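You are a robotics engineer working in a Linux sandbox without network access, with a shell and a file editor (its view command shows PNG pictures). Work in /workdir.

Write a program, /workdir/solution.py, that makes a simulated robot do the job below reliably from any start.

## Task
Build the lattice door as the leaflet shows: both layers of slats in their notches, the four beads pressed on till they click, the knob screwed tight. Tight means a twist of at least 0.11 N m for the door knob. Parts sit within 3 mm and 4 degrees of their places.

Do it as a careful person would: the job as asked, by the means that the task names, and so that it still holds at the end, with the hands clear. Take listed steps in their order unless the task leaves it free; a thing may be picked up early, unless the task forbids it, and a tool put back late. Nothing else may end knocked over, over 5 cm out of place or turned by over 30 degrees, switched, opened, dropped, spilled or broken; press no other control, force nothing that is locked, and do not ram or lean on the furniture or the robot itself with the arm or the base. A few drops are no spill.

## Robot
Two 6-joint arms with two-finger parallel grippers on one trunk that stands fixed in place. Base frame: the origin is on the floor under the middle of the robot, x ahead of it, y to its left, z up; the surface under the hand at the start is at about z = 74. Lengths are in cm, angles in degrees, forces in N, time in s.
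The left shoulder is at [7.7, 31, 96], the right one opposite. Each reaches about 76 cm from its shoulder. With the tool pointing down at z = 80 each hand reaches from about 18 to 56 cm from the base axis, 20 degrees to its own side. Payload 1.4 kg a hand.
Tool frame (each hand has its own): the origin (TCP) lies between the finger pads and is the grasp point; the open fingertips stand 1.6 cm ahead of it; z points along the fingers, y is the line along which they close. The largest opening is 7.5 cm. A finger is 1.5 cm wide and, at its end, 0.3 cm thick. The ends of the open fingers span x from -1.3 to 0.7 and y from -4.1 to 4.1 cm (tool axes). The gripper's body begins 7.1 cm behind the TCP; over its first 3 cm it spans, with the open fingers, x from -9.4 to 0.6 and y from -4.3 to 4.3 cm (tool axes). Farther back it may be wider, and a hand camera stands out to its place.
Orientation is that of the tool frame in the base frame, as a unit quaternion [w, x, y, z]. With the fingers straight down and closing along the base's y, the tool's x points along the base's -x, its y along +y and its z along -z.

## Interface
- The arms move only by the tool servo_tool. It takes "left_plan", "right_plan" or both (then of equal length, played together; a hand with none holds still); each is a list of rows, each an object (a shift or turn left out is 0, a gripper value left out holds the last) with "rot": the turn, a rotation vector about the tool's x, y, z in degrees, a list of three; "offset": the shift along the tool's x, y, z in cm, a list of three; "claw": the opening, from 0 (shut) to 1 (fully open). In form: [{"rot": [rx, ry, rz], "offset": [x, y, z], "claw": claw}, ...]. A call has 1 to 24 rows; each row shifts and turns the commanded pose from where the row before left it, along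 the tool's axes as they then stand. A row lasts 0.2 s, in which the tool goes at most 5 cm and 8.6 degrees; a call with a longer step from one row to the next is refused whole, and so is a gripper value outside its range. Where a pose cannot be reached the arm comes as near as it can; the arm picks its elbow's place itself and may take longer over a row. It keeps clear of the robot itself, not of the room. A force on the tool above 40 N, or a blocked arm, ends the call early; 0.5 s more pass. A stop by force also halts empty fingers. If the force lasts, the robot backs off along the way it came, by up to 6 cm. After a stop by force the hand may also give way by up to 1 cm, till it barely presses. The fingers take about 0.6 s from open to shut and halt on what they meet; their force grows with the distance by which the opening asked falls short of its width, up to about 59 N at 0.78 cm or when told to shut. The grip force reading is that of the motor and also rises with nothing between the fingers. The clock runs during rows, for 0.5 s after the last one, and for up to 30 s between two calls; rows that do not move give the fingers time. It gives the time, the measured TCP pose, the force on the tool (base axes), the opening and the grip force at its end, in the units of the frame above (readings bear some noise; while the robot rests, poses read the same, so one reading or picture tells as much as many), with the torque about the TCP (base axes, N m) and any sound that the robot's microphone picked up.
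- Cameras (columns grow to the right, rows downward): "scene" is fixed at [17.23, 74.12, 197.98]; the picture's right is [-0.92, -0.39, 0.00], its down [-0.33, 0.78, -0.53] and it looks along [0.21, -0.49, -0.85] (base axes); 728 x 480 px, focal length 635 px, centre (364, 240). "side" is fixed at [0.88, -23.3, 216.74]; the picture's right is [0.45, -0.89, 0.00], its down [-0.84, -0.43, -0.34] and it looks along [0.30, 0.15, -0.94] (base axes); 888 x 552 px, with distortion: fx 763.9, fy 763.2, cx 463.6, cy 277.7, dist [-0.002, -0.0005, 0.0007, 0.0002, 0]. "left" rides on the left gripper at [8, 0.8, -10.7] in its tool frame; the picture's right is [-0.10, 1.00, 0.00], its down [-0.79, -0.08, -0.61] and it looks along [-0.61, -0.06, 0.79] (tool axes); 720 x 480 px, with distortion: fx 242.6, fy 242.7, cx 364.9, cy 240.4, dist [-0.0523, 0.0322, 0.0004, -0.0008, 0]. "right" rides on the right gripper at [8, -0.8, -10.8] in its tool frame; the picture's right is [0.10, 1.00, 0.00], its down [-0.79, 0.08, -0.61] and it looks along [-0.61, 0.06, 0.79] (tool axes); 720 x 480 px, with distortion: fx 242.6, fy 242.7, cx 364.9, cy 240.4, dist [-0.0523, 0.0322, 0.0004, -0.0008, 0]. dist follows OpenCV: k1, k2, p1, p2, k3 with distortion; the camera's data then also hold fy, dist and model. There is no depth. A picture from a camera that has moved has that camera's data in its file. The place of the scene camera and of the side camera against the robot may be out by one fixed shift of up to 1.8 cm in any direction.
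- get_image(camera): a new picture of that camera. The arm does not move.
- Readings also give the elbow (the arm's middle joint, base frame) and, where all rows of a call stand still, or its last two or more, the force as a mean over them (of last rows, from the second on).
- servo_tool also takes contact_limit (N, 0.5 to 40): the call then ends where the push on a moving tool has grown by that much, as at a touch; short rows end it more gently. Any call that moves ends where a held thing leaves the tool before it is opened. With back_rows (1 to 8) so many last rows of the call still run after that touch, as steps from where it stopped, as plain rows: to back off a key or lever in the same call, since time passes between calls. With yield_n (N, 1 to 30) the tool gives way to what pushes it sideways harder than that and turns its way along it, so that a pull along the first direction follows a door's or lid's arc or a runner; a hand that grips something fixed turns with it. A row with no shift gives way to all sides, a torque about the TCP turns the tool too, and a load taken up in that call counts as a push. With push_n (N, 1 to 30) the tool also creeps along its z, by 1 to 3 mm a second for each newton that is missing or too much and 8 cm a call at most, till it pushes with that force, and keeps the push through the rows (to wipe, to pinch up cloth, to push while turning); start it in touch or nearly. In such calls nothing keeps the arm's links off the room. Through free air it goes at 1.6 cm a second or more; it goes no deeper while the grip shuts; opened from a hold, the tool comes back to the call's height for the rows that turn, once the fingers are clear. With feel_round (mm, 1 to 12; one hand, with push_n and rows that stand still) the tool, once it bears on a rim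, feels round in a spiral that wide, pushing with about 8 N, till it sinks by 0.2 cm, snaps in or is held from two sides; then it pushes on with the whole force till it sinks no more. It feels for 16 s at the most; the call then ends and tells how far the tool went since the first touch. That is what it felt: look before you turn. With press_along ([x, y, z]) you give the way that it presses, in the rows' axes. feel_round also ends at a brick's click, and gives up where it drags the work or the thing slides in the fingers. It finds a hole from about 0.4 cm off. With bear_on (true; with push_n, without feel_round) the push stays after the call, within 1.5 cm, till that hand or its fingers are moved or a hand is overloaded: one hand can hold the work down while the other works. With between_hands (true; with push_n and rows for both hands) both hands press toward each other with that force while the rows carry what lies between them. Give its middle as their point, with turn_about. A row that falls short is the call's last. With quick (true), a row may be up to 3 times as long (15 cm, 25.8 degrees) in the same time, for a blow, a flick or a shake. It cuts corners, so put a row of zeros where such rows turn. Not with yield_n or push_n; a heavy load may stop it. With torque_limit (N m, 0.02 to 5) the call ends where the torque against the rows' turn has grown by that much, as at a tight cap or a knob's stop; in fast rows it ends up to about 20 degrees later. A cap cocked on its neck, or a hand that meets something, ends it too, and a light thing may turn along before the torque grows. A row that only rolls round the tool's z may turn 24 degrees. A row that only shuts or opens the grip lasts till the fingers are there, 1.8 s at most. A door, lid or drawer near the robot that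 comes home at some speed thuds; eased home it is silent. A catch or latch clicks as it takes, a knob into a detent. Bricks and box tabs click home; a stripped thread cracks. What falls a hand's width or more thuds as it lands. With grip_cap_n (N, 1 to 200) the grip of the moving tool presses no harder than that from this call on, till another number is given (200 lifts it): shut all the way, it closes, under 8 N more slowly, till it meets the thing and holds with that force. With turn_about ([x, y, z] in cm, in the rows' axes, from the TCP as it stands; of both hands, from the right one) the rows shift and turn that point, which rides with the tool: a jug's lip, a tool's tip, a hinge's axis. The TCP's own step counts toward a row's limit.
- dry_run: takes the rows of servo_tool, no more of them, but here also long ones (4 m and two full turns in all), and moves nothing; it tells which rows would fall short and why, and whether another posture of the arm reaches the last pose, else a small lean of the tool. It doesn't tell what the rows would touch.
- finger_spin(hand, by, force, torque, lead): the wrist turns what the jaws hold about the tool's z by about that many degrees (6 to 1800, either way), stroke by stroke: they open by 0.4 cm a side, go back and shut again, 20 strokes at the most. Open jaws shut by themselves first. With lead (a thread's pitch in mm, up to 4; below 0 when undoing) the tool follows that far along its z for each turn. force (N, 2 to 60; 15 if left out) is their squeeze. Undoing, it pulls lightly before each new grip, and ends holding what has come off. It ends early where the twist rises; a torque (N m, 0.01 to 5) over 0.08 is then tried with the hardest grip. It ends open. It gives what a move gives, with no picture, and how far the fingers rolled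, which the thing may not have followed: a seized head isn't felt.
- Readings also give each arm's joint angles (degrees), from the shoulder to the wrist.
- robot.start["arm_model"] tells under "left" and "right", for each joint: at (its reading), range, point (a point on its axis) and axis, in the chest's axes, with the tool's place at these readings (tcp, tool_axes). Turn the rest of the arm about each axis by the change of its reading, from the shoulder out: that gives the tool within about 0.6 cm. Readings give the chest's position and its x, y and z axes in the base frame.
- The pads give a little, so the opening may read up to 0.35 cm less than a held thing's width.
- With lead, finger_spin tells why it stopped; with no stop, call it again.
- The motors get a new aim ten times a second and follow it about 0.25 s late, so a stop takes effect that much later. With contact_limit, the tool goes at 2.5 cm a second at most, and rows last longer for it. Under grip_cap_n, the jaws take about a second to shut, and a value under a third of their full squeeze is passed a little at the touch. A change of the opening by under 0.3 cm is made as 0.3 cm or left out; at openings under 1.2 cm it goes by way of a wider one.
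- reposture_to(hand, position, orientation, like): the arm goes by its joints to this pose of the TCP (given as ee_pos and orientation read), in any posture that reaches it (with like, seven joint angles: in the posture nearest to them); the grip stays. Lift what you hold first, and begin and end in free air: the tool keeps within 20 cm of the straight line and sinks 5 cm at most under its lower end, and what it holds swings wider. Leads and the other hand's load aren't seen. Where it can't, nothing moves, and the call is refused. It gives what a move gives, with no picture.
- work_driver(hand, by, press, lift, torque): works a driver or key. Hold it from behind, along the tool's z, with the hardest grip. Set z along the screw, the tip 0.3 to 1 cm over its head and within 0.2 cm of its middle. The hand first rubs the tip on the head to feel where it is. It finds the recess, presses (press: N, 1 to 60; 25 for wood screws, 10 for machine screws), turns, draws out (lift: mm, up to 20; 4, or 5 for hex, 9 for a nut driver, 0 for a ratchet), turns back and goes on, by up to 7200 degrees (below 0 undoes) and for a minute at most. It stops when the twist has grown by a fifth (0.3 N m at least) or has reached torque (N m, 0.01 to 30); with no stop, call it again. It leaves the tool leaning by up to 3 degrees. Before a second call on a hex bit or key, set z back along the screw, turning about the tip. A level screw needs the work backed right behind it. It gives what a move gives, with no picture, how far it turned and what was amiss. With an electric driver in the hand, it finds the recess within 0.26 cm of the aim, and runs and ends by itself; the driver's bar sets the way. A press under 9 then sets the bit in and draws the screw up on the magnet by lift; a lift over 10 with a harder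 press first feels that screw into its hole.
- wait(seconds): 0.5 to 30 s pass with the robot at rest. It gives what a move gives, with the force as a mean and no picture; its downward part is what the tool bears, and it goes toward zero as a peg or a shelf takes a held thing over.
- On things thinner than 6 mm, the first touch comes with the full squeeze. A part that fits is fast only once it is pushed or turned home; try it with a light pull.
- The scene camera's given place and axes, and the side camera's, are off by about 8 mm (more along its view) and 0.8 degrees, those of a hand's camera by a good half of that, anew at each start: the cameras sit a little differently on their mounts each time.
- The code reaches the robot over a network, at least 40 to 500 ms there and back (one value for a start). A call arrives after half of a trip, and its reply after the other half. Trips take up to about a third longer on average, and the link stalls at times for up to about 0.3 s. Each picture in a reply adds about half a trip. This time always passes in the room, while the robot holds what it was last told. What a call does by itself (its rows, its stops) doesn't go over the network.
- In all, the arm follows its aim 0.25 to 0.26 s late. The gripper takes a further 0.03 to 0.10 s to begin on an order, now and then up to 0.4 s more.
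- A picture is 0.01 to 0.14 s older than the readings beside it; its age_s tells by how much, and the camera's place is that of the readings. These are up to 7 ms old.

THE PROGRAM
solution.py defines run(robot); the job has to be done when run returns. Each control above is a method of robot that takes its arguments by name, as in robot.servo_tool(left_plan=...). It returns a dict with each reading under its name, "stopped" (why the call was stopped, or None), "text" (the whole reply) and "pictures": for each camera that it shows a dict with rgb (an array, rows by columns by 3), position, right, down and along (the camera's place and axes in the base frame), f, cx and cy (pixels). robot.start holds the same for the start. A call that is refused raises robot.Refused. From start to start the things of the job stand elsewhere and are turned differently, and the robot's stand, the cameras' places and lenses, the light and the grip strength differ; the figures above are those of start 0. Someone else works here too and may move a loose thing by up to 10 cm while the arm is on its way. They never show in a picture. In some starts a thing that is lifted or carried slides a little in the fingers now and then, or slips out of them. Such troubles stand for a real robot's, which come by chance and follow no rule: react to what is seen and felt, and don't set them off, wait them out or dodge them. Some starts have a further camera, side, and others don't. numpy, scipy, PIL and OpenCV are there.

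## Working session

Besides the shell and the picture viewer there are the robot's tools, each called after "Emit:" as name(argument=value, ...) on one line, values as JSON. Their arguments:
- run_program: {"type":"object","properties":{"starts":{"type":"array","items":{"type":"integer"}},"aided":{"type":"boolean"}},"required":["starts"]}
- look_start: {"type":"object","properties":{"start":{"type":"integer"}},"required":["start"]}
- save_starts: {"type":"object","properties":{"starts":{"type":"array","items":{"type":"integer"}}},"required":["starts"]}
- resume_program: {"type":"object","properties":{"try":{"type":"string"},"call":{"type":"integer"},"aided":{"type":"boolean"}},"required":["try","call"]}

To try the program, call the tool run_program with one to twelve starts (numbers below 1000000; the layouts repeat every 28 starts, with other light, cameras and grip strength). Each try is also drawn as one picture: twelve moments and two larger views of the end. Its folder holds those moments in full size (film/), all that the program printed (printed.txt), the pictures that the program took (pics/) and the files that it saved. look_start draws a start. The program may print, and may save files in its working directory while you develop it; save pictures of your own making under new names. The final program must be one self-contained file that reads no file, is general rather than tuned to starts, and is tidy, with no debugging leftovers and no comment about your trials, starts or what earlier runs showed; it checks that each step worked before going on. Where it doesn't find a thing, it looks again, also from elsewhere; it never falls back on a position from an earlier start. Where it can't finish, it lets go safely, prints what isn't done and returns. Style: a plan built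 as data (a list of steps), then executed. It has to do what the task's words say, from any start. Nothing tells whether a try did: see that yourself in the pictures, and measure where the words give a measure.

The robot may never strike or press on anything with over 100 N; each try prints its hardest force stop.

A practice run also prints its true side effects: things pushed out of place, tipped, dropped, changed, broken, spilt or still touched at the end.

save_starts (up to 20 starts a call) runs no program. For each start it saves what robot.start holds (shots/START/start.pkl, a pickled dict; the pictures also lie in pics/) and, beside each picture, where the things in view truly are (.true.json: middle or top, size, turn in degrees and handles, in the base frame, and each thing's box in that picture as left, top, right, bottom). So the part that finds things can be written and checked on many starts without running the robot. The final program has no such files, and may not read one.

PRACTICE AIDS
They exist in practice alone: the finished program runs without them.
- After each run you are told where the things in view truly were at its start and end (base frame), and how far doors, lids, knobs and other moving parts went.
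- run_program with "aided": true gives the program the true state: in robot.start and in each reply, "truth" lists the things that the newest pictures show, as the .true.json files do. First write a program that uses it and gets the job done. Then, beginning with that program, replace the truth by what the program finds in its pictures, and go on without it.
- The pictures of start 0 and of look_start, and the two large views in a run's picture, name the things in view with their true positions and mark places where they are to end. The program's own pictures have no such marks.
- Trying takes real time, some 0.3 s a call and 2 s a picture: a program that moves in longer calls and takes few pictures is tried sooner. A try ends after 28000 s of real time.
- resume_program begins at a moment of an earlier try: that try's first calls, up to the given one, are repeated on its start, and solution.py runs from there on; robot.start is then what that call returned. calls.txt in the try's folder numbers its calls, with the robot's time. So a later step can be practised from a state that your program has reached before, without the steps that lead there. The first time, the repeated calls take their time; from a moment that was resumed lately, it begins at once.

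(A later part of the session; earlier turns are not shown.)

```bash
cd /workdir; cat src/p5_reach.py
```

```text
# ---------------------------------------------------------------- reach

CARRY = 7.0
PARK = {side: hand_pose(28, 45 * side, 95, 20 * side) for side in (1, -1)}
# Points of the hand in tool axes: those that can meet the room, with their radii ...
HAND = np.array([(-9.4, 4.3, -5.4), (-9.4, -4.3, -5.4), (0.6, 4.6, -5.4), (0.6, -4.6, -5.4), (8, 0, -10.7)])
HAND_RADII = np.array([0.05, 0.05, 0.05, 0.05, 3.0])
# ... and those that the robot keeps off its own plate, whose upper front corner follows.
GUARDED = np.array([(-9.2, 4.3, -2.7), (-9.2, -4.3, -2.7), (0.6, 4.6, -2.7), (0.6, -4.6, -2.7), (8, 0, -10.7), (0, 0, TIP)])
PLATE = np.array([15.4, 43.5, 83.5])


def spine(kind):
    """Points along the underside of a part."""
    return vec(np.linspace(-0.5, 0.5, 9) * kind.size[0], 0, 0)


def to_plate(points):
    return norm(np.maximum(abs(points) - PLATE, 0), axis=-1).min(-1)


def lifting(solid):
    """The shifts that lift a part off the table, first out from under the robot's plate."""
    near = solid[abs(solid[:, 1]) < PLATE[1] + 8, 0].min(initial=100)
    outward = max(PLATE[0] + 4 - near, 0)
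    return pose([(0, 0, 1.6), (outward, 0, 1.8), (outward, 0, CARRY)])


def azimuth_of(side, points):
    offsets = points - shoulder(side)
    return np.degrees(np.arctan2(offsets[..., 1], offsets[..., 0]))


class Reach:
    """Tells how much room a hand has at its poses, and finds ways between them."""

    def __init__(self, door, table):
        self.door, self.table = door, table
        if table:
            knobs = [footprint(part.solid, 2.5) for part in table.parts if part.kind in KNOBS]
            self.to_high = distance_to(np.any(knobs + [footprint(door.solid)], axis=0))
            self.to_low = distance_to(np.any([footprint(thing.solid) for thing in table.parts + [door]], axis=0))

    def room(self, arm, tools, load=None):
        """The least margin in cm to the arm's limits, the robot and the things around; load is in tool axes."""
        q, slack = arm.joints_for(tools)
        hand = apply(tools, HAND)
        margins = [slack - 0.8, (np.minimum(q - JOINT_LOW, JOINT_HIGH - q).min(-1) - 4) / 3,
                   to_plate(apply(forward(arm.side, q), GUARDED)) - 3.2,
                   norm((hand[..., -1, :] - shoulder(arm.side))[..., :2], axis=-1) - 9.5]
        if self.table:
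            under = cells(hand)
            floor = np.select([self.to_high[under] < HAND_RADII + 1, self.to_low[under] < HAND_RADII + 4], [PIN_TOP + 0.2, 1.3], 0.6)
            margins.append(3 * (hand[..., 2] - HAND_RADII - TABLE - floor).min(-1))
            margins.append((self.table.to_tall[under] - HAND_RADII - 1.5).min(-1))
            if load is not None:
                load = apply(tools, load)
                margins += [to_plate(load) - 2.8, self.table.to_tall[cells(load)].min(-1) - 2]
        return np.min(margins, axis=0)

    def way(self, arm, start, end, load=None):
        """Poses that swing the hand round its shoulder from start to end, bulging where that needs room."""
        def polar(tool):
            x, y, z = tool[:3, 3] - shoulder(arm.side)
            azimuth, yaw = azimuth_of(arm.side, tool[:3, 3]), np.degrees(np.arctan2(-tool[0, 1], tool[1, 1]))
            tilt = twist(inv(flat(0, 0, 0, yaw)) @ tool @ inv(DOWN))[3:]
            return np.array([np.hypot(x, y), azimuth, z, wrap(yaw - azimuth), *tilt])

        first, last = polar(start), polar(end)
        count = int(max(norm(end[:3, 3] - start[:3, 3]) / 3.2, norm(last[3:] - first[3:]) / 6)) + 2
        share = np.arange(1, count + 1) / count
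        outward, upward = grid(np.arange(-14, 15, 2), [0, 3, 6, 10])
        bulge = np.minimum(1.3 * np.sin(np.pi * share), 1)
        radius, azimuth, z, yaw, *tilt = (first + share[:, None] * (last - first)).T
        ways = (pose(shoulder(arm.side)) @ flat(0, 0, 0, azimuth)
                @ flat(radius + outward[:, None] * bulge, 0, z + upward[:, None] * bulge, yaw) @ pose(turn=vec(*tilt)) @ DOWN)
        lack = np.maximum(0.5 - self.room(arm, ways, load)[:, :-1], 0)
        best = np.argmin(20 * lack.max(1) + 5 * lack.mean(1) + 0.1 * (abs(outward) + upward))
        if lack[best].max() > 0.5: trace("way", count, outward[best], upward[best], "LACK", lack[best].max())
        return ways[best]


def strain(room):
    """The cost of working with so little room."""
    return np.where(room >= 0, 2 / (np.maximum(room, 0) + 0.6), np.inf)


# ---------------------------------------------------------------- choosing grasps

HALF_TURNS = flat(0, 0, 0, [0, 180])
GRIP_PLAY = 1.1
# A way to take a part, which lies at origin; a bar has its +x end on the camera's side of the hand.
# It goes on either to its place, turned by turn, or to the spot: a Part that tells how to set it down.
Grasp = namedtuple("Grasp", "cost arm part origin tool turn spot")
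# Where the shut fingertips come down, and how they move on from there.
Touch = namedtuple("Touch", "cost arm tool shift")


def symmetries(kind):
    return {KNOB: flat(0, 0, 0, np.arange(0, 360, 15)), LYING_KNOB: HALF_TURNS[:1]}.get(kind, HALF_TURNS)


def grasps(kind):
    """Tool poses in a part's axes, where along it the fingertips are, and their costs."""
    if kind == KNOB:
        lean = np.arange(0, 46, 15)
        return hand_pose(0, 0, 2.4, 180, lean) @ pose((0, 0, -0.75)), np.zeros(len(lean)), lean / 15
    if kind == LYING_KNOB:
        yaw, lean = grid([0, 180], np.arange(-42, 55, 4))
        return hand_pose(0.8, 0, 1.25, yaw, lean) @ pose((0.1, 0, -0.55)), np.zeros(len(yaw)), abs(lean) / 40
    inset, lean = grid(np.arange(1.5, kind.size[0] - 1.4, 0.8), np.arange(-15, 46, 5))
    along = kind.size[0] / 2 - inset
    tools = hand_pose(along + 1.2 * np.sin(np.radians(lean)), 0, 1.72, 180, lean)
    return tools, along, abs(lean - 8) / 15 + abs(inset - 7) / 3


def rests(kind):
    """The ways to set a part down, the better first: each the kind that it then is, with its axes in the present ones."""
    return [(KNOB, LYING)] * (kind == LYING_KNOB) + [(kind, np.eye(4))]


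def anchor(kind):
    """How far from its middle a part is held in its place: at its ends or by its pins."""
    return PIN_OFFSET if kind in BEADS else kind.size[0] / 2


def tilted(place, back=0.0, aside=0.0, up=0.0, rise=0.0, swing=0.0):
    """A bar in its seat's axes: the near end drawn back, aside and up, the far end higher still by rise
    and swung round the near one."""
    span = anchor(place.kind)
    return flat(span - back, aside, up, swing) @ pose(turn=(0, np.degrees(rise / span / 2), 0)) @ pose((-span, 0, 0))


def stages(place):
    """The poses, in its seat's axes, that a part passes on its way in."""
    passed = [np.eye(4), pose((0, 0, CARRY - place.pose[2, 3]))]
    if place.kind == KNOB:
        return passed + list(flat(0, 0, 0, [-50, 50]))
    return passed + [tilted(place, back=1, rise=1.8)] * (place.kind in SLATS)


def strokes(kind):
    """Ways to push a part, in its axes: the point that the fingertips meet, the way out from it, and the part's move.
    A bar swings round its other end or slides along; the knob rolls, and a bar on edge falls over."""
    length, width, height = kind.size
    if kind not in BARS:
        turns = symmetries(KNOB if kind in KNOBS else kind)
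        return [(vec(0, 0, height - 0.8) + out * width / 2, out, (*-4 * out, 0, 0, 0), np.zeros(3)) for out in turns[:, :3, 1]]
    swings = [(vec(end * (length / 2 - 1.5), side * width / 2, 0.1), vec(0, side, 0), (0, 0, 0, 0, 0, -end * side * angle), vec(-0.4 * end * length, 0, 0))
              for end, side, angle in zip(*grid([1, -1], [1, -1], [20, 40, 60]))]
    return swings + [(vec(end * length / 2, 0, 0.1), vec(end, 0, 0), (-end * way, 0, 0, 0, 0, 0), np.zeros(3))
                     for end, way in zip(*grid([1, -1], [5, 10]))]


def cheapest(options):
    return min((option for option in options if np.isfinite(option.cost)), key=lambda option: option.cost, default=None)


class Chooser:
    """Weighs the ways to take parts from the table and to bring them to their places."""

    def __init__(self, arms, reach):
        self.arms, self.reach, self.door, self.table = arms, reach, reach.door, reach.table

    def others(self, part, *reserved):
        """The distance to everything else that lies on the table, and to the reserved solids."""
        solids = [self.door.solid, *reserved] + [other.solid for other in self.table.parts if other is not part]
        return distance_to(np.any([footprint(solid) for solid in solids], axis=0))

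    def taking(self, arm, kind, origins, tools, others):
        """The costs of these grasps on a part that lies at these origins."""
        poses = origins[..., None, :, :] @ tools
        room = np.minimum(self.reach.room(arm, poses), self.reach.room(arm, raised(poses, CARRY)))
        fingers = vec(*grid([-1.2, 0.5], np.array([-1, 1]) * (kind.size[1] + GRIP_PLAY + 0.5) / 2, 0.8))
        gap = others[cells(apply(poses, fingers))].min(-1)
        return strain(room) + np.where(gap > 0.2, 5 * np.maximum(1 - gap, 0), np.inf)

    def placing(self, arm, place, door=None):
        """The costs of a part's grasps at a place, for each way round."""
        tools, along, costs = grasps(place.kind)
        seats = ((self.door.pose if door is None else door) @ place.pose @ symmetries(place.kind))[:, None]
        room = np.min([self.reach.room(arm, seats @ stage @ tools) for stage in stages(place)], axis=0)
        fits = (abs(along) <= place.leeway) & (place.kind.size[0] / 2 - along < 9)
        if place.kind == KNOB:
            fits &= tools[:, 2, 2] < -0.99
        return np.where(fits, costs + 2 * strain(room), np.inf)

    def serving(self, arm, kind, place):
        """The costs of a part's grasps for its next move toward the place, if it has one."""
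        tools, _, costs = grasps(kind)
        if place is None:
            return costs
        if kind == place.kind:
            return self.placing(arm, place).min(0)
        upright = raised(inv(LYING) @ tools, TABLE)
        clear = np.minimum(*[(apply(poses, HAND)[..., 2] - HAND_RADII).min(-1) for poses in (upright, raised(tools, TABLE))])
        return strain(3 * (clear - TABLE - 0.6))

    def direct(self, part, place, others):
        """The cheapest grasp that brings a part straight to a place, or None."""
        tools, origins, options = grasps(part.kind)[0], part.pose @ symmetries(part.kind), []
        for arm in self.arms if part.kind == place.kind else []:
            total = self.taking(arm, part.kind, origins, tools, others)[:, None] + self.placing(arm, place)
            end, turn, index = np.unravel_index(total.argmin(), total.shape)
            options.append(Grasp(total.min(), arm, part, origins[end], tools[index], symmetries(part.kind)[turn], None))
        return cheapest(options)

    def spots(self, kind, place, others):
        """Free spots for a part from which it can go on toward the place, and their costs."""
        spots = flat(*grid(np.arange(22, 60, 2.5), np.arange(-55, 56, 2.5), [TABLE], np.arange(0, 360, 22.5)))
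        free = np.min([others, self.table.to_edge, self.table.to_tall - 2], axis=0)
        gap = free[cells(apply(spots, spine(kind)))].min(-1) - kind.size[1] / 2
        chosen = (gap > 1.6) & (to_plate(apply(spots, spine(kind))) > 4)
        spots, gap, onward = spots[chosen], gap[chosen], []
        for arm in self.arms:
            serving = self.serving(arm, kind, place)
            for index in np.argsort(serving)[:12:3]:
                onward.append(serving[index] + self.taking(arm, kind, spots, grasps(kind)[0][index][None], others)[:, 0])
        costs = np.min(onward, axis=0) + 6 / np.minimum(gap, 6)
        return spots[np.isfinite(costs)], costs[np.isfinite(costs)]

    def putting(self, arm, kind, tool, spots, costs, others):
        """The cheapest of these spots to set down a part that is held by this grasp, and its cost."""
        if not len(spots):
            return np.inf, None
        costs = costs + self.taking(arm, kind, spots, tool[None], others)[:, 0]
        return costs.min(), Part(kind, spots[costs.argmin()])

    def transfer(self, part, place, *reserved):
        """The cheapest grasp that brings a part to a spot from which it can go on, or None."""
        if part.kind not in BARS + KNOBS:
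            return None
        tools, _, costs = grasps(part.kind)
        origins, others, options = part.pose @ symmetries(part.kind), self.others(part, *reserved), []
        takings = [self.taking(arm, part.kind, origins, tools, self.others(part)) + costs for arm in self.arms]
        for kind, axes in rests(part.kind) if np.isfinite(takings).any() else []:
            spots = self.spots(kind, place, others)
            for arm, taking in zip(self.arms, takings):
                if kind != part.kind:
                    taking = taking + self.serving(arm, part.kind, KNOB_PLACE)
                for end, index in zip(*np.unravel_index(np.argsort(taking, axis=None)[:12], taking.shape)):
                    if np.isfinite(taking[end, index]):
                        cost, spot = self.putting(arm, kind, inv(axes) @ tools[index], *spots, others)
                        options.append(Grasp(taking[end, index] + cost, arm, part, origins[end], tools[index], None, spot))
            if cheapest(options):
                break
        return cheapest(options)

    def retrieving(self, part):
        """The cheapest grasp on a bar that lies on top of other things, or None."""
        tools, _, costs = grasps(part.kind)
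        origins, heights = part.pose @ HALF_TURNS, relief(self.door, self.table.parts)
        poses = origins[:, None] @ tools
        tips = apply(poses, vec(*grid([-1, 0, 0.5], np.array([-2, -1, 1, 2]) * 0.4 + np.array([-1, -1, 1, 1]) * part.kind.size[1] / 2, [TIP])))
        clashes = np.maximum(TABLE + heights[cells(tips)] - tips[..., 2], 0).max(-1)
        options = []
        for arm in self.arms:
            total = strain(np.minimum(*[self.reach.room(arm, raised(poses, up)) for up in (0, CARRY - 3)])) + costs + 20 * clashes
            end, index = np.unravel_index(total.argmin(), total.shape)
            options.append(Grasp(total.min(), arm, part, origins[end], tools[index], None, None))
        return cheapest(options)

    def part_for(self, place):
        """The part for a place, leaving fit parts for the other open places of its kind."""
        places = [place] + [other for other in PLACES if other.kind == place.kind and other not in self.door.filled + [place]]
        parts = [part for part in self.table.parts if part.kind.name.endswith(place.kind.name)]
        if not parts:
            raise Trouble(f"no {place.kind.name} is to be seen")
        costs = np.zeros((len(places), len(parts)))
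        for column, part in enumerate(parts):
            others = self.others(part)
            detour = 40 + norm(part.pose[:2, 3]) / 10
            costs[:, column] = [grasp.cost if grasp else detour for grasp in (self.direct(part, other, others) for other in places)]
        costs[0] *= 1.1
        trace("costs", costs[0])
        return parts[linear_sum_assignment(costs[:len(parts)])[1][0]]

    def outlook(self, arm, points, direction):
        """The pose from which a hand's camera sees these points best, slanting from this direction."""
        middle = points.mean(0)
        x, y, z, yaw, lean = grid(np.arange(-18, 13, 3), np.arange(-15, 16, 3), TABLE + np.array([9, 13, 17]),
                                  np.arange(-90, 91, 30), [-15, 0, 15, 30])
        tools = hand_pose(middle[0] + x, middle[1] + y, z, azimuth_of(arm.side, middle) + yaw, lean)
        cameras = tools @ arm.mount()
        seen, rays = apply(inv(cameras), points), cameras[:, None, :3, 3] - points
        across, down = (seen[..., i] / np.maximum(seen[..., 2], 0.5) for i in (0, 1))
        clear = (abs(across) < 1.3) & (abs(down) < 0.85) & ((down < -0.15) | (abs(across) > 0.35 + 0.9 * down))
        slant = (rays @ direction / rays[..., 2]).mean(1)
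        turn = norm(twist(inv(arm.goal) @ tools)[:, 3:], axis=1)
        costs = strain(self.reach.room(arm, tools)) + 40 * (1 - clear.mean(1)) + 8 * abs(slant - 0.6) + norm(rays, axis=-1).max(1) / 4 + turn / 60
        trace("outlook", costs.min(), clear[costs.argmin()].mean(), slant[costs.argmin()], turn[costs.argmin()])
        return tools[costs.argmin()]

    def touching(self, arm, tip, shift, most_tilt):
        """The cheapest way to set the shut fingertips on this point and to move them by the shift."""
        tilt, roll = grid(np.arange(-min(most_tilt, 24), most_tilt + 1, 4), np.arange(-105, 106, 15))
        tools = hand_pose(*tip, azimuth_of(arm.side, tip), tilt) @ pose((0, 0, -TIP), vec(0, 0, roll))
        room = np.min([self.reach.room(arm, pose(way) @ raised(tools, up)) for way in (0 * shift, shift) for up in (0, CARRY)], axis=0)
        costs = strain(room) + abs(tilt - 8) / 12 + abs(roll) / 90 + 2 * np.maximum(-tools[:, :3, 0] @ shift / (norm(shift) + 1), 0)
        return Touch(costs.min(), arm, tools[costs.argmin()], shift)

    def awkwardness(self, kind, where, others):
        """How hard it is to take a part that lies there."""
        taking = min(self.taking(arm, kind, where @ symmetries(kind), grasps(kind)[0], others).min() for arm in self.arms)
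        return min(taking, 12) + min(norm(apply(where, spine(kind)) - shoulder(arm.side), axis=1).min() for arm in self.arms) / 2

    def raking(self, part):
        """The best stroke that pushes a part to where a hand can take it, or None."""
        others, options = self.others(part), []
        free = np.min([others, self.table.to_edge - 2, self.table.to_tall - 2], axis=0)
        for point, out, move, pivot in strokes(part.kind):
            way = part.pose @ pose(pivot) @ nudge(np.outer([0.4, 0.7, 1], move)) @ pose(-pivot)
            crowding = np.maximum(2.5 - free[cells(apply(way, spine(part.kind)))], 0).max(-1).mean()
            cost = self.awkwardness(part.kind, way[-1], others) + 5 * crowding
            for behind in (2.4, 1.5, 0.7):
                start, end = apply(part.pose, point + behind * out), apply(way[-1], point + 0.8 * out)
                for arm in self.arms if others[cells(start)] > 0.9 else []:
                    touch = self.touching(arm, start, end - start, 56)
                    options.append(touch._replace(cost=cost + touch.cost + 4 / behind))
        return cheapest(options)
```

```bash
cd /workdir; cat src/p6_job.py
```

```text
# ---------------------------------------------------------------- looking and handling

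# Where the left hand looks from in a survey: x, y, z, yaw, lean. The right hand mirrors it.
SURVEY = [(28, 45, 95, 20, 0), (42, 50, 102, 20, 30), (42, 24, 102, -8, 30),
          (28, 22, 95, -15, 0), (28, 4, 95, -25, 0), (38, 4, 101, -20, 22)]
# Close looks at the door for the calibration: distance short of its middle, z, yaw, lean, bank.
CLOSE_LOOKS = [(4, 86, 0, 20, 0), (10, 86, 60, 0, 0), (8, 88, 0, 10, 20), (10, 86, -60, 0, 0), (8, 88, 0, 10, -20), (10, 84, 0, 0, 0)]

# What a hand holds: the part's kind and its pose in tool axes.
Load = namedtuple("Load", "kind pose")


def squared(held):
    """A part's pose in tool axes once the pads have squared it up between them."""
    across = held[:3, 1] * np.sign(held[1, 1])
    return pose(held[:3, 3] * [1, 0, 1], np.degrees(np.cross(across, (0, 1, 0)))) @ pose(-held[:3, 3]) @ held


def bar_score(fit, kind):
    """How well a bar fits, with extra weight on its +x end and the hole beside it."""
    marks = (fit.points[:, 0] > 0) & (abs(fit.points[:, 1]) < kind.size[1] / 2 - 0.01)
    return fit.score + 0.2 * fit.matched[marks].sum() / max(marks.sum(), 10)


class Bench:
    """The arms, and what they have found out about the door and the table."""

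    def __init__(self, robot):
        self.sounds = []
        self.arms = [Arm(robot, name, self.sounds) for name in ("left", "right")]
        self.door, self.table = Door(), None
        self.unfinished = None
        self.fallen = None
        self.slides = 0

    @property
    def clicked(self):
        return self.sounds[-1:] in (["snap"], ["click"])

    @property
    def reach(self):
        return Reach(self.door, self.table)

    @property
    def chooser(self):
        return Chooser(self.arms, self.reach)

    def swing(self, arm, goal, **options):
        load = arm.held and apply(arm.held.pose, spine(arm.held.kind))
        arm.move(self.reach.way(arm, arm.goal, goal, load), speed=4.5, **options)
        arm.recover_aim()

    def park(self, arm):
        if norm(twist(inv(arm.goal) @ PARK[arm.side])[:3]) > 4:
            self.swing(arm, PARK[arm.side])

    def travel(self, arm, goal, **options):
        """Takes a hand through free air to the goal, with the other one out of its way."""
        self.park(next(other for other in self.arms if other is not arm))
        self.swing(arm, goal, **options)

    def look_from(self, arm, goal, **options):
        self.travel(arm, goal, **options)
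        return View(arm)

    def look_round(self, arm):
        return [self.look_from(arm, hand_pose(x, y * arm.side, z, yaw * arm.side, lean), opening=MAX_OPENING)
                for x, y, z, yaw, lean in SURVEY]

    def facing_door(self, arm, short, z, yaw, lean, bank):
        """A pose on the line from the shoulder to the door's middle, short of it and within easy reach."""
        middle = self.door.pose[:3, 3]
        radius = min(norm((middle - shoulder(arm.side))[:2]) - short, 52 if lean > 15 else 46)
        return flat(*shoulder(arm.side)[:2], 0, azimuth_of(arm.side, middle)) @ hand_pose(radius, 0, z, yaw, lean, bank)

    def get_bearings(self):
        """Finds the door, calibrates both arms on it and surveys the table."""
        sightings, fingers, wide, close = [], [], [], []
        self.door.pose = None
        for arm in self.arms:
            arm.errors = USUAL_ERRORS

        def sight(view, fit):
            if is_door(fit) and len(fit.points) > 200:
                sightings.append((view.arm, view.q, inv(view.camera) @ fit.pose))
                self.door.pose, misfits = calibrate(self.arms, sightings, fingers, self.door.pose)
                trace("sight", fit.score, len(fit.points), "misfit", misfits.mean(), misfits.max())
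                if misfits.max() > 0.6 or norm(view.arm.errors[16:]) > 0.9:
                    raise Trouble("the door frame has moved")

        for arm in self.arms:
            views = self.look_round(arm)
            fingers += [(arm, tip) for tip in map(locate_fingers, views) if tip is not None]
            view, fit = self.search_door(views[-3:])
            sight(view, fit)
            for look in CLOSE_LOOKS:
                close.append(self.look_from(arm, self.facing_door(arm, *look)))
                sight(close[-1], self.door.fit(close[-1], self.door.pose))
            for other in views[2:]:
                if other is not view:
                    sight(other, self.door.fit(other, self.door.pose))
            if sum(seer is arm for seer, _, _ in sightings) < 5:
                raise Trouble("the door frame is not seen well enough")
            wide += views
        self.door.pose = max(self.door.pose @ HALF_TURNS, key=lambda way: sum(self.door.stud_sign(view, way) for view in close))
        self.table = Table(wide, self.door)
        trace("door", self.door.pose[:2, 3], yaw_of(self.door.pose), [arm.errors for arm in self.arms])

    def search_door(self, views):
        """Finds the door in these pictures. Returns the one that shows it best, and the fit."""
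        view, fit = max(((view, self.door.search(view)) for view in views), key=lambda pair: pair[1].matched.sum())
        turned = fit.pose @ flat(0, 0, 0, [0, 90, 180, 270])
        if self.door.pose is not None:
            turned = turned[[abs(yaw_of(inv(self.door.pose) @ turned)).argmin()]]
        fit = max((self.door.fit(view, guess) for guess in turned), key=lambda fit: fit.score)
        trace("door search", fit.score, len(fit.points), fit.pose[:3, 3], yaw_of(fit.pose))
        if not is_door(fit):
            raise Trouble("the door frame is not to be seen")
        self.door.pose = level(fit.pose)
        return view, fit

    def survey(self):
        """Looks over the whole table again."""
        left, right = (self.look_round(arm) for arm in self.arms)
        self.search_door(left[-2:] + right[-2:])
        self.table = Table(left + right, self.door)

    def see_door(self, view, *covered):
        """The door's pose as this arm meets it here; these solids may hide some of it."""
        held = view.arm.held
        if held:
            covered += (apply(view.tool @ held.pose, corners(held.kind.size)),)
        fit = self.door.fit(view, self.door.pose, covered)
        trace("door fit", fit.score, len(fit.points), twist(inv(self.door.pose) @ fit.pose))
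        if not is_door(fit) or norm(apply(fit.pose, FRAME_BOX) - self.door.solid, axis=1).max() > 1.5:
            raise Trouble("the door frame is not where it was")
        self.door.pose = level(fit.pose)
        return fit.pose

    def see_load(self, view):
        """Measures how a bar lies in the fingers, and makes sure that it has not slid in them."""
        kind, held = view.arm.held
        fit_bar = partial(view.fit, hidden=view.gripper_mask(1), pivot=inv(held)[:3, 3])
        guess, edges, loosely = view.tool @ held, partial(bar_edges, kind), (0.6, 0.03, 0.4, 0.1, 6, 0.4)
        rough = fit_bar(partial(bar_outline, kind), guess, loosely, (24, 14, 8), by_colour=True).pose
        steady = fit_bar(edges, guess, (0.3, 0.03, 0.02, 0.1, 0.2, 0.4), (5, 3, 2))
        slid = max(bar_score(fit_bar(edges, start, loosely, (8, 5, 3, 2)), kind) for start in (guess, rough))
        trace("load fit", steady.score, twist(inv(guess) @ steady.pose)[[0, 2, 4]], "gain", float(slid - bar_score(steady, kind)))
        if slid - bar_score(steady, kind) > 0.2 + 0.15 * self.slides:
            self.slides += 1
            raise Trouble(f"the {kind.name} has slid in the fingers")
        view.arm.held = Load(kind, inv(view.tool) @ steady.pose)

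    def sight_part(self, arm, part, origin, goal, opening):
        """Looks at a part from above the goal. Returns how far it is from where it was thought to be."""
        found = locate(self.look_from(arm, raised(goal, CARRY), opening=opening), part.kind, origin)
        if not found:
            raise Trouble(f"the {part.kind.name} is not where it was")
        part.kind, part.pose = found.kind, found.pose
        return found.pose @ inv(origin)

    def take(self, grasp):
        """Takes a part from the table. Returns False if it lies otherwise than the grasp expects."""
        arm, part, kind = grasp.arm, grasp.part, grasp.part.kind
        goal = grasp.origin @ grasp.tool
        change = self.sight_part(arm, part, grasp.origin, goal, kind.size[1] + GRIP_PLAY)
        if part.kind != kind or abs(yaw_of(change)) > 12 or self.reach.room(arm, change @ goal) < -0.6:
            return False
        self.lower(arm, change @ goal)
        self.table.parts.remove(part)
        self.grip(arm, kind, part.pose)
        arm.move(lifting(part.solid) @ change @ goal, speed=2.5)
        if kind in BARS:
            self.see_load(View(arm))
        return True

    def lower(self, arm, goal):
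        """Brings the open fingers down to the goal, making up for the joints' lag."""
        arm.move([raised(goal, 1.5)], speed=2.5, rest=0)
        arm.move([goal], speed=0.8)
        short = arm.tool[2, 3] - goal[2, 3]
        if short > 0.25:
            arm.move([raised(goal, -min(short, 0.8))], speed=0.4)

    def grip(self, arm, kind, where):
        held = squared(inv(arm.tool) @ where)
        arm.grip(0)
        if abs(arm.width + 0.15 - kind.size[1]) > 0.3:
            arm.grip(max(arm.width, kind.size[1]) + GRIP_PLAY)
            raise Trouble(f"the fingers missed the {kind.name}")
        arm.held = Load(kind, held)

    def release(self, arm):
        kind, arm.held = arm.held.kind, None
        arm.grip(kind.size[1] + GRIP_PLAY)

    def rise(self, arm):
        arm.move([raised(arm.goal, max(TABLE + CARRY + 1.7 - arm.goal[2, 3], 0))], speed=2)

    def put_down(self, arm, spot):
        axes = dict(rests(arm.held.kind))[spot.kind]
        goal = spot.pose @ inv(arm.held.pose @ axes)
        self.travel(arm, raised(goal, CARRY))
        arm.move([raised(goal, 1)], speed=2, rest=0)
        arm.move([raised(goal, -0.25)], speed=0.4)
        self.table.parts.append(spot)
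        self.release(arm)
        self.rise(arm)

    def drag(self, arm, start, shift, force):
        """Sets the shut fingertips down at start and moves them by the shift, pushing with the force."""
        arm.move([raised(start, 1.5)], speed=2, rest=0)
        way = pose(np.linspace(0, 1, int(norm(shift)) + 2)[:, None] * shift) @ start
        pushes = [arm.bearing(tool, apply(tool, [(0, 0, TIP)]), force * (1 if index else np.array([0, 0, 1]))) for index, tool in enumerate(way)]
        arm.follow([start] + pushes, speed=0.9, rest=2)
        arm.move([pose(-0.5 * unit(shift)) @ arm.tool], speed=1)
        self.rise(arm)

    def rake(self, part):
        """Pushes a part that no hand can take as it lies."""
        touch, origin = self.chooser.raking(part), part.pose
        if not touch:
            raise Trouble(f"the {part.kind.name} is out of reach")
        trace("RAKE", touch.arm.name, part.kind, touch.cost, touch.tool[:3, 3], touch.tool[:3, 2], touch.shift)
        tip = apply(touch.tool, (0, 0, TIP))
        down = 1.2 * (tip[2] < TABLE + 0.5)
        change = self.sight_part(touch.arm, part, origin, touch.tool, 0)
        self.drag(touch.arm, pose(apply(change, tip) - tip) @ touch.tool, touch.shift, down * (unit(touch.shift) - (0, 0, 1)))
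        self.survey()

    def fetch(self, place):
        """Gets the part for a place into a hand that can bring it there. Returns the grasp."""
        for _ in range(8):
            chooser = self.chooser
            part = chooser.part_for(place)
            grasp = chooser.direct(part, place, chooser.others(part)) or chooser.transfer(part, place)
            trace("=====", place.name, place.pose[:2, 3], part.kind.name, part.pose[:2, 3], *([grasp.cost, grasp.arm.name, twist(grasp.tool @ pose(turn=(180, 0, 0)))] if grasp else []), *(["SPOT", grasp.spot.kind.name, grasp.spot.pose[:2, 3], yaw_of(grasp.spot.pose)] if grasp and grasp.spot else []))
            if not grasp:
                self.rake(part)
            elif self.take(grasp):
                if not grasp.spot:
                    return grasp
                self.put_down(grasp.arm, grasp.spot)
        raise Trouble(f"no hand can bring a {place.kind.name} to its place")

    def empty_hands(self):
        """Lifts the hands and sets down what they still hold."""
        for arm in self.arms:
            arm.follow([])
            if arm.held and abs(arm.width + 0.15 - arm.held.kind.size[1]) > 0.4:
                self.fallen = Part(arm.held.kind, arm.tool @ arm.held.pose)
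                self.release(arm)
            if norm(twist(inv(arm.aim) @ arm.reading)[:3]) > 12:
                arm.lose_aim()
            self.rise(arm)
            if arm.held:
                chooser, kind = self.chooser, arm.held.kind
                others = chooser.others(None)
                _, spot = chooser.putting(arm, kind, inv(arm.held.pose), *chooser.spots(kind, None, others), others)
                self.put_down(arm, spot)

    def retrieve(self, fallen):
        """Looks for a bar that has fallen, and moves it to a free spot if it lies on the door or on other parts."""
        where = fallen.pose[:3, 3]
        arm = min(self.arms, key=lambda arm: norm(shoulder(arm.side) - where))
        around = np.vstack([apply(level(fallen.pose), spine(fallen.kind)), circle(8, 8) + (*where[:2], TABLE)])
        views = [self.look_from(arm, self.chooser.outlook(arm, around, side * level(fallen.pose)[:3, 1]), opening=0) for side in (1, -1)]
        part = locate_fallen(views, fallen, self.door, self.table.parts)
        if not part or self.chooser.others(None)[footprint(part.solid)].min() > 0:
            return
        grasp = self.chooser.retrieving(part)
        if grasp:
            goal = grasp.origin @ grasp.tool
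            trace("RETRIEVE", grasp.arm.name, grasp.cost, goal[:3, 3])
            self.travel(grasp.arm, raised(goal, CARRY - 3), opening=part.kind.size[1] + 1.8)
            self.lower(grasp.arm, goal)
            self.fallen = part
            self.grip(grasp.arm, part.kind, grasp.origin)
            self.fallen = None
            grasp.arm.move([raised(goal, CARRY - 1)], speed=2)
            self.empty_hands()

    def regain(self):
        """After a trouble, brings the parts back to the table and looks it over."""
        self.empty_hands()
        fallen, self.fallen = self.fallen, None
        if fallen and fallen.kind not in KNOBS:
            self.retrieve(fallen)
        if self.table:
            self.survey()

    def withdraw(self):
        self.empty_hands()
        for arm in self.arms:
            self.park(arm)
```

```bash
cd /workdir; cat src/p7_steps.py src/p8_plan.py; cat tools/ed.py tools/lg.sh
```

```text
# ---------------------------------------------------------------- the steps

class Seat:
    """A place as one arm meets it with a part in its fingers. A bar's near end is its +x end."""

    def __init__(self, bench, place):
        self.bench, self.place, self.grasp = bench, place, bench.fetch(place)
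        self.arm, self.correction = self.grasp.arm, np.eye(4)
        self.door = bench.door.pose
        test_drop(self)

    @property
    def pose(self):
        return self.door @ self.place.pose @ self.grasp.turn

    def ends(self, where):
        return apply(where, vec(np.array([1, -1]) * anchor(self.place.kind), 0, 0))

    def misses(self):
        """How far the near and the far end are from their places, as the readings give it."""
        return self.ends(inv(self.pose) @ self.arm.tool @ self.arm.held.pose) - self.ends(np.eye(4))

    def goal(self, **how):
        return self.pose @ tilted(self.place, **how) @ inv(self.arm.held.pose)

    def pushing(self, near=(0, 0, 0), far=0.0, **how):
        """The goal at which the near end pushes with this force, and the far end down with that."""
        forces = [self.pose[:3, :3] @ near, (0, 0, -far)]
        return self.arm.bearing(self.goal(**how) @ self.correction, self.ends(self.pose @ tilted(self.place, **how)), forces)

    def hover(self, up, **how):
        """Brings the part to this height over the seat, and measures there both the part and the door."""
        self.bench.travel(self.arm, self.goal(up=CARRY - self.place.pose[2, 3], **how))
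        self.arm.move([self.goal(up=up, **how)], speed=2)
        view = View(self.arm)
        if self.place.kind != KNOB:
            self.bench.see_load(view)
        self.door = self.bench.see_door(view)

    def settle(self, up, **how):
        """Comes down to this height in steps that make up for the joints' lag."""
        self.correction = np.eye(4)
        for above in (0.6, 0.35, 0.15, 0):
            goal = self.goal(up=up + above, **how)
            self.arm.move([goal @ self.correction], speed=0.5)
            if above:
                self.correction = self.correction @ nudge(0.7 * twist(inv(self.arm.tool) @ goal))
        trace("settled", (self.misses() - self.ends(tilted(self.place, up=up, **how)) + self.ends(np.eye(4))).ravel())

    def drop_far_end(self, near, rim, sunk):
        """Bears the far end down on its rim and sways it till it drops in. Returns whether the bar is down."""
        for widest in (2, 3.5):
            swings = np.interp(range(21), [0, 5, 15, 20], [0, widest, -widest, 0])
            self.arm.move([self.pushing(near, 2, rise=rim)], speed=0.5)
            trace("far on rim", self.misses().ravel())
            self.arm.move([self.pushing(near, 2, rise=rim, swing=swing) for swing in swings] + [self.pushing((0, 0, -2), 1.5)], speed=0.5)
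            trace("far swayed", widest, self.misses().ravel())
            if self.misses()[:, 2].max() < sunk or self.bench.clicked:
                return True
        return False

    def let_go(self):
        self.arm.move([self.pushing((0, 0, -0.5), 0.5)], speed=0.5, rest=0)
        self.bench.unfinished = self
        self.bench.release(self.arm)
        self.bench.rise(self.arm)

    def visible_top(self, eye):
        points, directions = bar_top(self.place.kind, eye)
        in_door = self.place.pose @ self.grasp.turn
        seen = self.bench.door.open_to(apply(in_door, eye), apply(in_door, points))
        return points[seen], directions[seen]

    def is_filled(self):
        """Looks from both sides whether both ends of a bar's top lie where they should."""
        kind, points, matched, aside = self.place.kind, [], [], []
        self.door = self.bench.door.pose
        for side in (1, -1):
            outlook = self.bench.chooser.outlook(self.arm, apply(self.pose, spine(kind)), side * self.pose[:3, 1])
            view = self.bench.look_from(self.arm, outlook)
            self.door = self.bench.see_door(view)
            fit = view.fit(self.visible_top, self.pose, (0.08, 0.06, 0.03, 0.3, 0.1, 0.2), (3, 2), view.gripper_mask())
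            points.extend(fit.points[:, 0])
            matched.extend(fit.matched)
            aside.extend(abs(self.ends(inv(self.pose) @ fit.pose)[:, 1]))
        ends = [np.compress(np.multiply(points, end) > kind.size[0] / 6, matched) for end in (1, -1)]
        trace("CHECK", [(len(end), round(float(end.mean()), 2)) for end in ends if len(end)], np.array(aside))
        return max(aside) < 0.28 and all(end.sum() > 0.62 * max(len(end), 15) for end in ends)

    def take_back(self):
        """Takes a part that does not lie as it should off the door."""
        kind, goal = self.place.kind, self.pose @ self.grasp.tool
        self.bench.travel(self.arm, raised(goal, CARRY - 1), opening=kind.size[1] + 1.6)
        self.bench.lower(self.arm, goal)
        self.bench.unfinished, self.bench.fallen = None, Part(kind, self.pose)
        self.bench.grip(self.arm, kind, self.pose)
        self.bench.fallen = None
        self.bench.rise(self.arm)

    def finish(self):
        truth(self.bench, self.arm, self.place)
        self.bench.unfinished, self.bench.slides = None, 0
        self.bench.door.add(self.place)


def insert_slat(seat):
    """Slides a slat's near end along its notch's outer wall into the notch, then drops the far end into the other."""
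    place, arm = seat.place, seat.arm
    depth = FRAME_TOP - place.pose[2, 3]
    back, outward = (3.3, 0) if place.kind == LONG_SLAT else (0.9, seat.grasp.turn[1, 1])
    ready, low = dict(back=back, aside=-0.45 * outward, rise=1.6), dict(up=depth - 0.75, rise=1.6)
    for _ in range(3):
        seat.hover(depth + 1.0, **ready)
        seat.settle(depth + 0.25, **ready)
        arm.move([seat.pushing(up=low["up"], **ready), seat.pushing((0, 1.6 * outward, 0), back=0.7 * back, **low)]
                 + [seat.pushing((2, outward + sway, 0), **low) for sway in (0.5, -0.5, -outward)], speed=0.5)
        along, _, up = seat.misses()[0]
        trace("near end", seat.misses().ravel())
        if along > -0.4 and up < depth - 0.35 and seat.drop_far_end((1.5, 0, -2), depth, 0.45):
            return seat.let_go()
        arm.move([seat.pushing(up=depth + 1.0, rise=1.0)], speed=0.7)
    raise Trouble(f"the {place.name} does not drop into its notches")


def lay_slat(bench, place):
    if not bench.unfinished:
        insert_slat(Seat(bench, place))
    seat = bench.unfinished
    if not seat.is_filled():
        truth(bench, seat.arm, place)
        seat.take_back()
        raise Trouble(f"the {place.name} does not lie in its notches")
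    seat.finish()


# Where a hole is tried, round the spot at which its pin or stud was seen.
SEARCH = np.vstack([np.zeros(3), circle(0.2, 4), circle(0.4, 8)])[:, :2]


def thread_bead(seat):
    """Rubs a bead's near hole onto its pin, then drops the far hole onto the other."""
    arm, pin = seat.arm, PIN_TOP - FRAME_TOP
    squeezed = seat.place.kind == SHORT_BEAD
    seat.bench.sounds.clear()
    seat.hover(2, rise=0.9)
    for x, y in SEARCH:
        seat.settle(pin + 0.3, back=x + 0.3 * squeezed, aside=y, rise=0.9)
        on_pin = dict(aside=y, up=pin - 0.2, rise=0.9)
        rubs = [(0.5, 0), (0.5, 1.3), (0.5, -1.3), (-0.5, 1), (-0.5, -1), (0, 0)]
        arm.move([seat.pushing((0, 0, -1.8), back=x + 0.3 * squeezed, **on_pin)]
                 + [seat.pushing((ahead + 0.7 * squeezed, aside, -1.8), back=x, **on_pin) for ahead, aside in rubs], speed=0.4)
        trace("near pin", x, y, seat.misses().ravel())
        if seat.drop_far_end((0.7 * squeezed, 0, -2), pin - 0.3, 0.5):
            return seat.let_go()
        arm.move([seat.pushing(up=2)], speed=0.5)
    raise Trouble(f"the {seat.place.name} does not find its pins")


def press_home(bench, place, along):
    """Presses on a bead with the shut fingertips, harder and harder till it clicks."""
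    bead = bench.door.pose @ place.pose
    tip = apply(bead, (along, 0, place.kind.size[2]))
    touch = cheapest(bench.chooser.touching(arm, tip, np.zeros(3), 40) for arm in bench.arms)
    if not touch:
        return
    view = bench.look_from(touch.arm, raised(touch.tool, 4.5), opening=0)
    arm, tool = touch.arm, bench.see_door(view, apply(bead, corners(place.kind.size))) @ place.pose @ inv(bead) @ touch.tool
    arm.move([raised(tool, 1)], speed=2, rest=0)
    for force in (3, 12, 16, 20, 24, 28, 32):
        stopped = arm.follow([arm.bearing(tool, apply(tool, [(0, 0, TIP)]), (0, 0, -force))], speed=0.6, rest=2)
        trace("press", force, twist(inv(tool) @ arm.tool), arm.reply[arm.name + "_ft_force"], bench.sounds)
        if stopped or bench.clicked:
            break
    arm.move([raised(tool, 1)], speed=1.5)
    bench.rise(arm)


def press_bead(bench, place):
    if not bench.unfinished:
        thread_bead(Seat(bench, place))
    seat = bench.unfinished
    for along in (0, 5, -5):
        if not bench.clicked:
            press_home(bench, place, along)
    if bench.clicked:
        return seat.finish()
    seat.door = bench.door.pose
    seat.take_back()
    raise Trouble(f"the {place.name} does not click")


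STROKE, TIGHT_TWIST, TURNING_GRIP = 45, 0.24, 48


def set_knob(seat):
    """Feels for the frame's top, then tries spot after spot till the knob sinks onto its stud.
    Returns the tool's pose there."""
    arm = seat.arm
    seat.hover(2)
    beside = seat.door @ pose((STUD[0], 3, FRAME_TOP)) @ seat.grasp.turn @ inv(arm.held.pose)
    arm.move([raised(beside, 1.8), raised(beside, -0.9)], speed=0.5, rest=2)
    sunk = seat.misses()[:, 2].mean() + 0.72
    trace("frame top", sunk - .72)
    arm.move([raised(beside, 2), seat.goal(up=2)], speed=1)
    for x, y in SEARCH:
        seat.settle(1.15, back=x, aside=y)
        stirring = [(dx, dy, -0.3) for dx, dy, _ in circle(1, 6)] + [(0, 0, -1)]
        for rubs in ([(0, 0, -0.3)], stirring, stirring):
            arm.move([seat.pushing(back=x + dx, aside=y + dy, up=up) for dx, dy, up in rubs], speed=0.4)
            trace("feel", x, y, seat.misses().mean(0))
            if seat.misses()[:, 2].mean() < sunk:
                over = seat.pushing()
                over[:3, 3] = arm.tool[:3, 3]
                return over
        arm.move([seat.pushing(up=2)], speed=0.4)
    raise Trouble("the knob does not find its stud")


def screw_knob(bench, place):
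    """Sets the knob on its stud and turns it, stroke by stroke, till it is tight."""
    seat = Seat(bench, place)
    arm, over = seat.arm, set_knob(seat)
    truth(bench, arm, place)
    arm.held = None

    def arc(start, end, depth):
        return raised(over, -depth) @ flat(0, 0, 0, np.linspace(start, end, 13)[1:])

    arm.move(arc(0, STROKE, 0.8))
    tight = 0
    for _ in range(45):
        arm.grip(KNOB.size[1] + 0.9)
        arm.move(arc(STROKE, -STROKE, 0.3))
        arm.follow([], opening=0, grip_cap_n=TURNING_GRIP)
        if abs(arm.width + 0.15 - KNOB.size[1]) > 0.3:
            raise Trouble("the knob has left its stud")
        arm.move(arc(-STROKE, STROKE, 0.8))
        against = arm.reply[arm.name + "_ft_torque"][2]
        trace("stroke", _, against, twist(seat.pose @ inv(seat.pose) @ inv(over) @ arm.tool)[:3])
        tight = tight + 1 if against > TIGHT_TWIST else 0
        if tight == 2:
            break
    arm.follow([], opening=KNOB.size[1] + 2, grip_cap_n=200)
    bench.rise(arm)
    if tight < 2:
        raise Trouble("the knob does not get tight")
    seat.finish()


def shove_door(bench, shift):
    """Clears the door's way, then moves it with shut fingers: from its window while that is empty."""
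    door = bench.door
    way = np.vstack([door.solid, door.solid + shift * (1 + 2 / norm(shift))])
    for part in list(bench.table.parts):
        if (footprint(way, 1) & footprint(part.solid)).any():
            trace("IN THE WAY", part.kind.name, part.pose[:2, 3])
            grasp = bench.chooser.transfer(part, None, way)
            if not grasp:
                return bench.rake(part)
            if not bench.take(grasp):
                return None
            bench.put_down(grasp.arm, grasp.spot)
    face = -FRAME_SIZE / 2 if door.filled else WINDOW / 2
    tip = door.pose[:3, 3] + (face - 2.8) * unit(shift) + (0, 0, 0.6)
    touch = cheapest(bench.chooser.touching(arm, tip, shift * (1 + 2 / norm(shift)), 16) for arm in bench.arms)
    if not touch:
        raise Trouble("no hand can move the door frame")
    trace("SHOVE", shift, touch.arm.name, touch.cost, touch.tool[:3, 0], touch.tool[:3, 2])
    bench.see_door(bench.look_from(touch.arm, raised(touch.tool, CARRY), opening=0))
    bench.drag(touch.arm, touch.tool, touch.shift, 3 * unit(shift))
    return bench.survey()


def draw_door_near(bench):
    """Draws the frame toward the robot, so that the hands reach all its places."""
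    for _ in range(5):
        where = bench.door.pose
        edge = MAP_X[bench.table.top[:, cells(where[:3, 3])[1]].argmax()]
        excess = where[0, 3] - max(edge + 12.5, 41)
        if excess < 3:
            return
        shove_door(bench, -excess * bench.door.axis_toward((1, 0, 0)))


def turn_stud_near(bench):
    """Shifts the door sideways till a hand can turn the knob on its stud."""
    for _ in range(5):
        chooser, where = bench.chooser, bench.door.pose
        lengths = np.arange(-26, 27, 2)
        shifts = lengths[:, None] * bench.door.axis_toward((0, 1, 0))
        costs = np.array([min(chooser.placing(arm, KNOB_PLACE, pose(shift) @ where).min() for arm in bench.arms) for shift in shifts])
        trace("stud costs", costs)
        if np.isfinite(costs[lengths == 0]):
            return
        shove_door(bench, shifts[np.argmin(costs + abs(lengths) / 5)])




# ---------------------------------------------------------------- the plan

Step = namedtuple("Step", "name action")
PLAN = ([Step("find the frame and the parts", Bench.get_bearings), Step("draw the frame near", draw_door_near)]
        + [Step(f"lay one {place.name}", partial(lay_slat, place=place)) for place in LOWER_SLATS + UPPER_SLATS]
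        + [Step(f"press on one {place.name}", partial(press_bead, place=place)) for place in LONG_BEADS + SHORT_BEADS]
        + [Step("bring the stud within reach", turn_stud_near),
           Step("screw the knob tight", partial(screw_knob, place=KNOB_PLACE))])
ATTEMPTS = 6


def carry_out(step, bench, troubles):
    """Does a step, looking afresh after each trouble. Returns whether it worked."""
    for attempt in range(ATTEMPTS):
        try:
            if attempt:
                bench.regain()
            step.action(bench)
            return True
        except troubles as trouble:
            print(f"{step.name}: {trouble}")
            trace("TROUBLE", step.name, traceback.format_exc()[-600:])
    return False


def run(robot):
    bench, troubles = Bench(Counted(robot)), (Trouble, robot.Refused)
    first = resume(bench)
    for index, step in enumerate(PLAN):
        if index < first: continue
        if not carry_out(step, bench, troubles):
            print("Not done:", "; ".join(step.name for step in PLAN[index:]))
            break
        checkpoint(bench, index)
    else:
        print("The lattice door is built.")
    carry_out(Step("clear the hands", Bench.withdraw), bench, troubles)
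import glob
def sub(old,new):
    fs=[f for f in glob.glob('/workdir/src/*.py') if old in open(f).read()]
    assert len(fs)==1 and open(fs[0]).read().count(old)==1,(old,fs)
    s=open(fs[0]).read();open(fs[0],'w').write(s.replace(old,new))
def between(start,end,new):
    fs=[f for f in glob.glob('/workdir/src/*.py') if start in open(f).read()];assert len(fs)==1,(start,fs)
    s=open(fs[0]).read();assert s.count(start)==1,start;i=s.index(start);j=s.index(end,i+1) if end else len(s);open(fs[0],'w').write(s[:i]+new+s[j:])
#!/bin/sh
# lg.sh RUN FROMPATTERN N [all]
L=runs/$1/log.txt; n=$(grep -n -E "$2" $L | head -1 | cut -d: -f1)
if [ -n "$4" ]; then X='^found|^  |^$|^costs'; else X='^found| lag |^  |^$|^costs|^knobs|^settle'; fi
tail -n +$n $L | grep -v -E "$X" | sed -e 's/Traceback.*//' -e 's/  */ /g' -e 's/\[ /[/g' -e 's/^load fit \(\[[^]]*\]\).*\] \(SLID\)* *=>/load \1 \2=>/' | awk '/^view/{printf "%s ",$2;next}{print}' | cut -c1-190 | head -$3
```

```bash
cd /workdir; ls runs | tail -12; for s in 28 31 34 50; do echo == $s; cat runs/030_start$s/printed.txt | cut -c1-200 | head -20; done
```

```text
029_start0
029_start3
029_start6
029_start8
030_start28
030_start31
030_start34
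030_start36
030_start38
030_start41
030_start50
030_start52
== 28
lay one upper long slat: the upper long slat does not lie in its notches
lay one upper short slat: the short slat is not where it was
lay one upper short slat: the short slat is not where it was
lay one upper short slat: the short slat is not where it was
lay one upper short slat: the short slat is not where it was
lay one upper short slat: the short slat is not where it was
lay one upper short slat: the short slat is not where it was
Not done: lay one upper short slat; press on one long bead; press on one long bead; press on one short bead; press on one short bead; bring the stud within reach; screw the knob tight
== 31
press on one short bead: the short bead does not click
screw the knob tight: the fingers missed the lying knob
screw the knob tight: the fingers missed the lying knob
screw the knob tight: the fingers missed the lying knob
screw the knob tight: the fingers missed the lying knob
screw the knob tight: the fingers missed the lying knob
screw the knob tight: the fingers missed the lying knob
Not done: screw the knob tight
== 34
draw the frame near: the short slat is not where it was
draw the frame near: no hand can move the door frame
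draw the frame near: no hand can move the door frame
draw the frame near: no hand can move the door frame
draw the frame near: no hand can move the door frame
draw the frame near: no hand can move the door frame
Not done: draw the frame near; lay one lower long slat; lay one lower medium slat; lay one lower medium slat; lay one lower short slat; lay one lower short slat; lay one upper long slat; lay one upper
== 50
lay one lower short slat: the fingers missed the short slat
lay one upper short slat: the short slat is not where it was
lay one upper short slat: no short slat is to be seen
lay one upper short slat: no short slat is to be seen
lay one upper short slat: no short slat is to be seen
lay one upper short slat: no short slat is to be seen
lay one upper short slat: no short slat is to be seen
Not done: lay one upper short slat; press on one long bead; press on one long bead; press on one short bead; press on one short bead; bring the stud within reach; screw the knob tight
```

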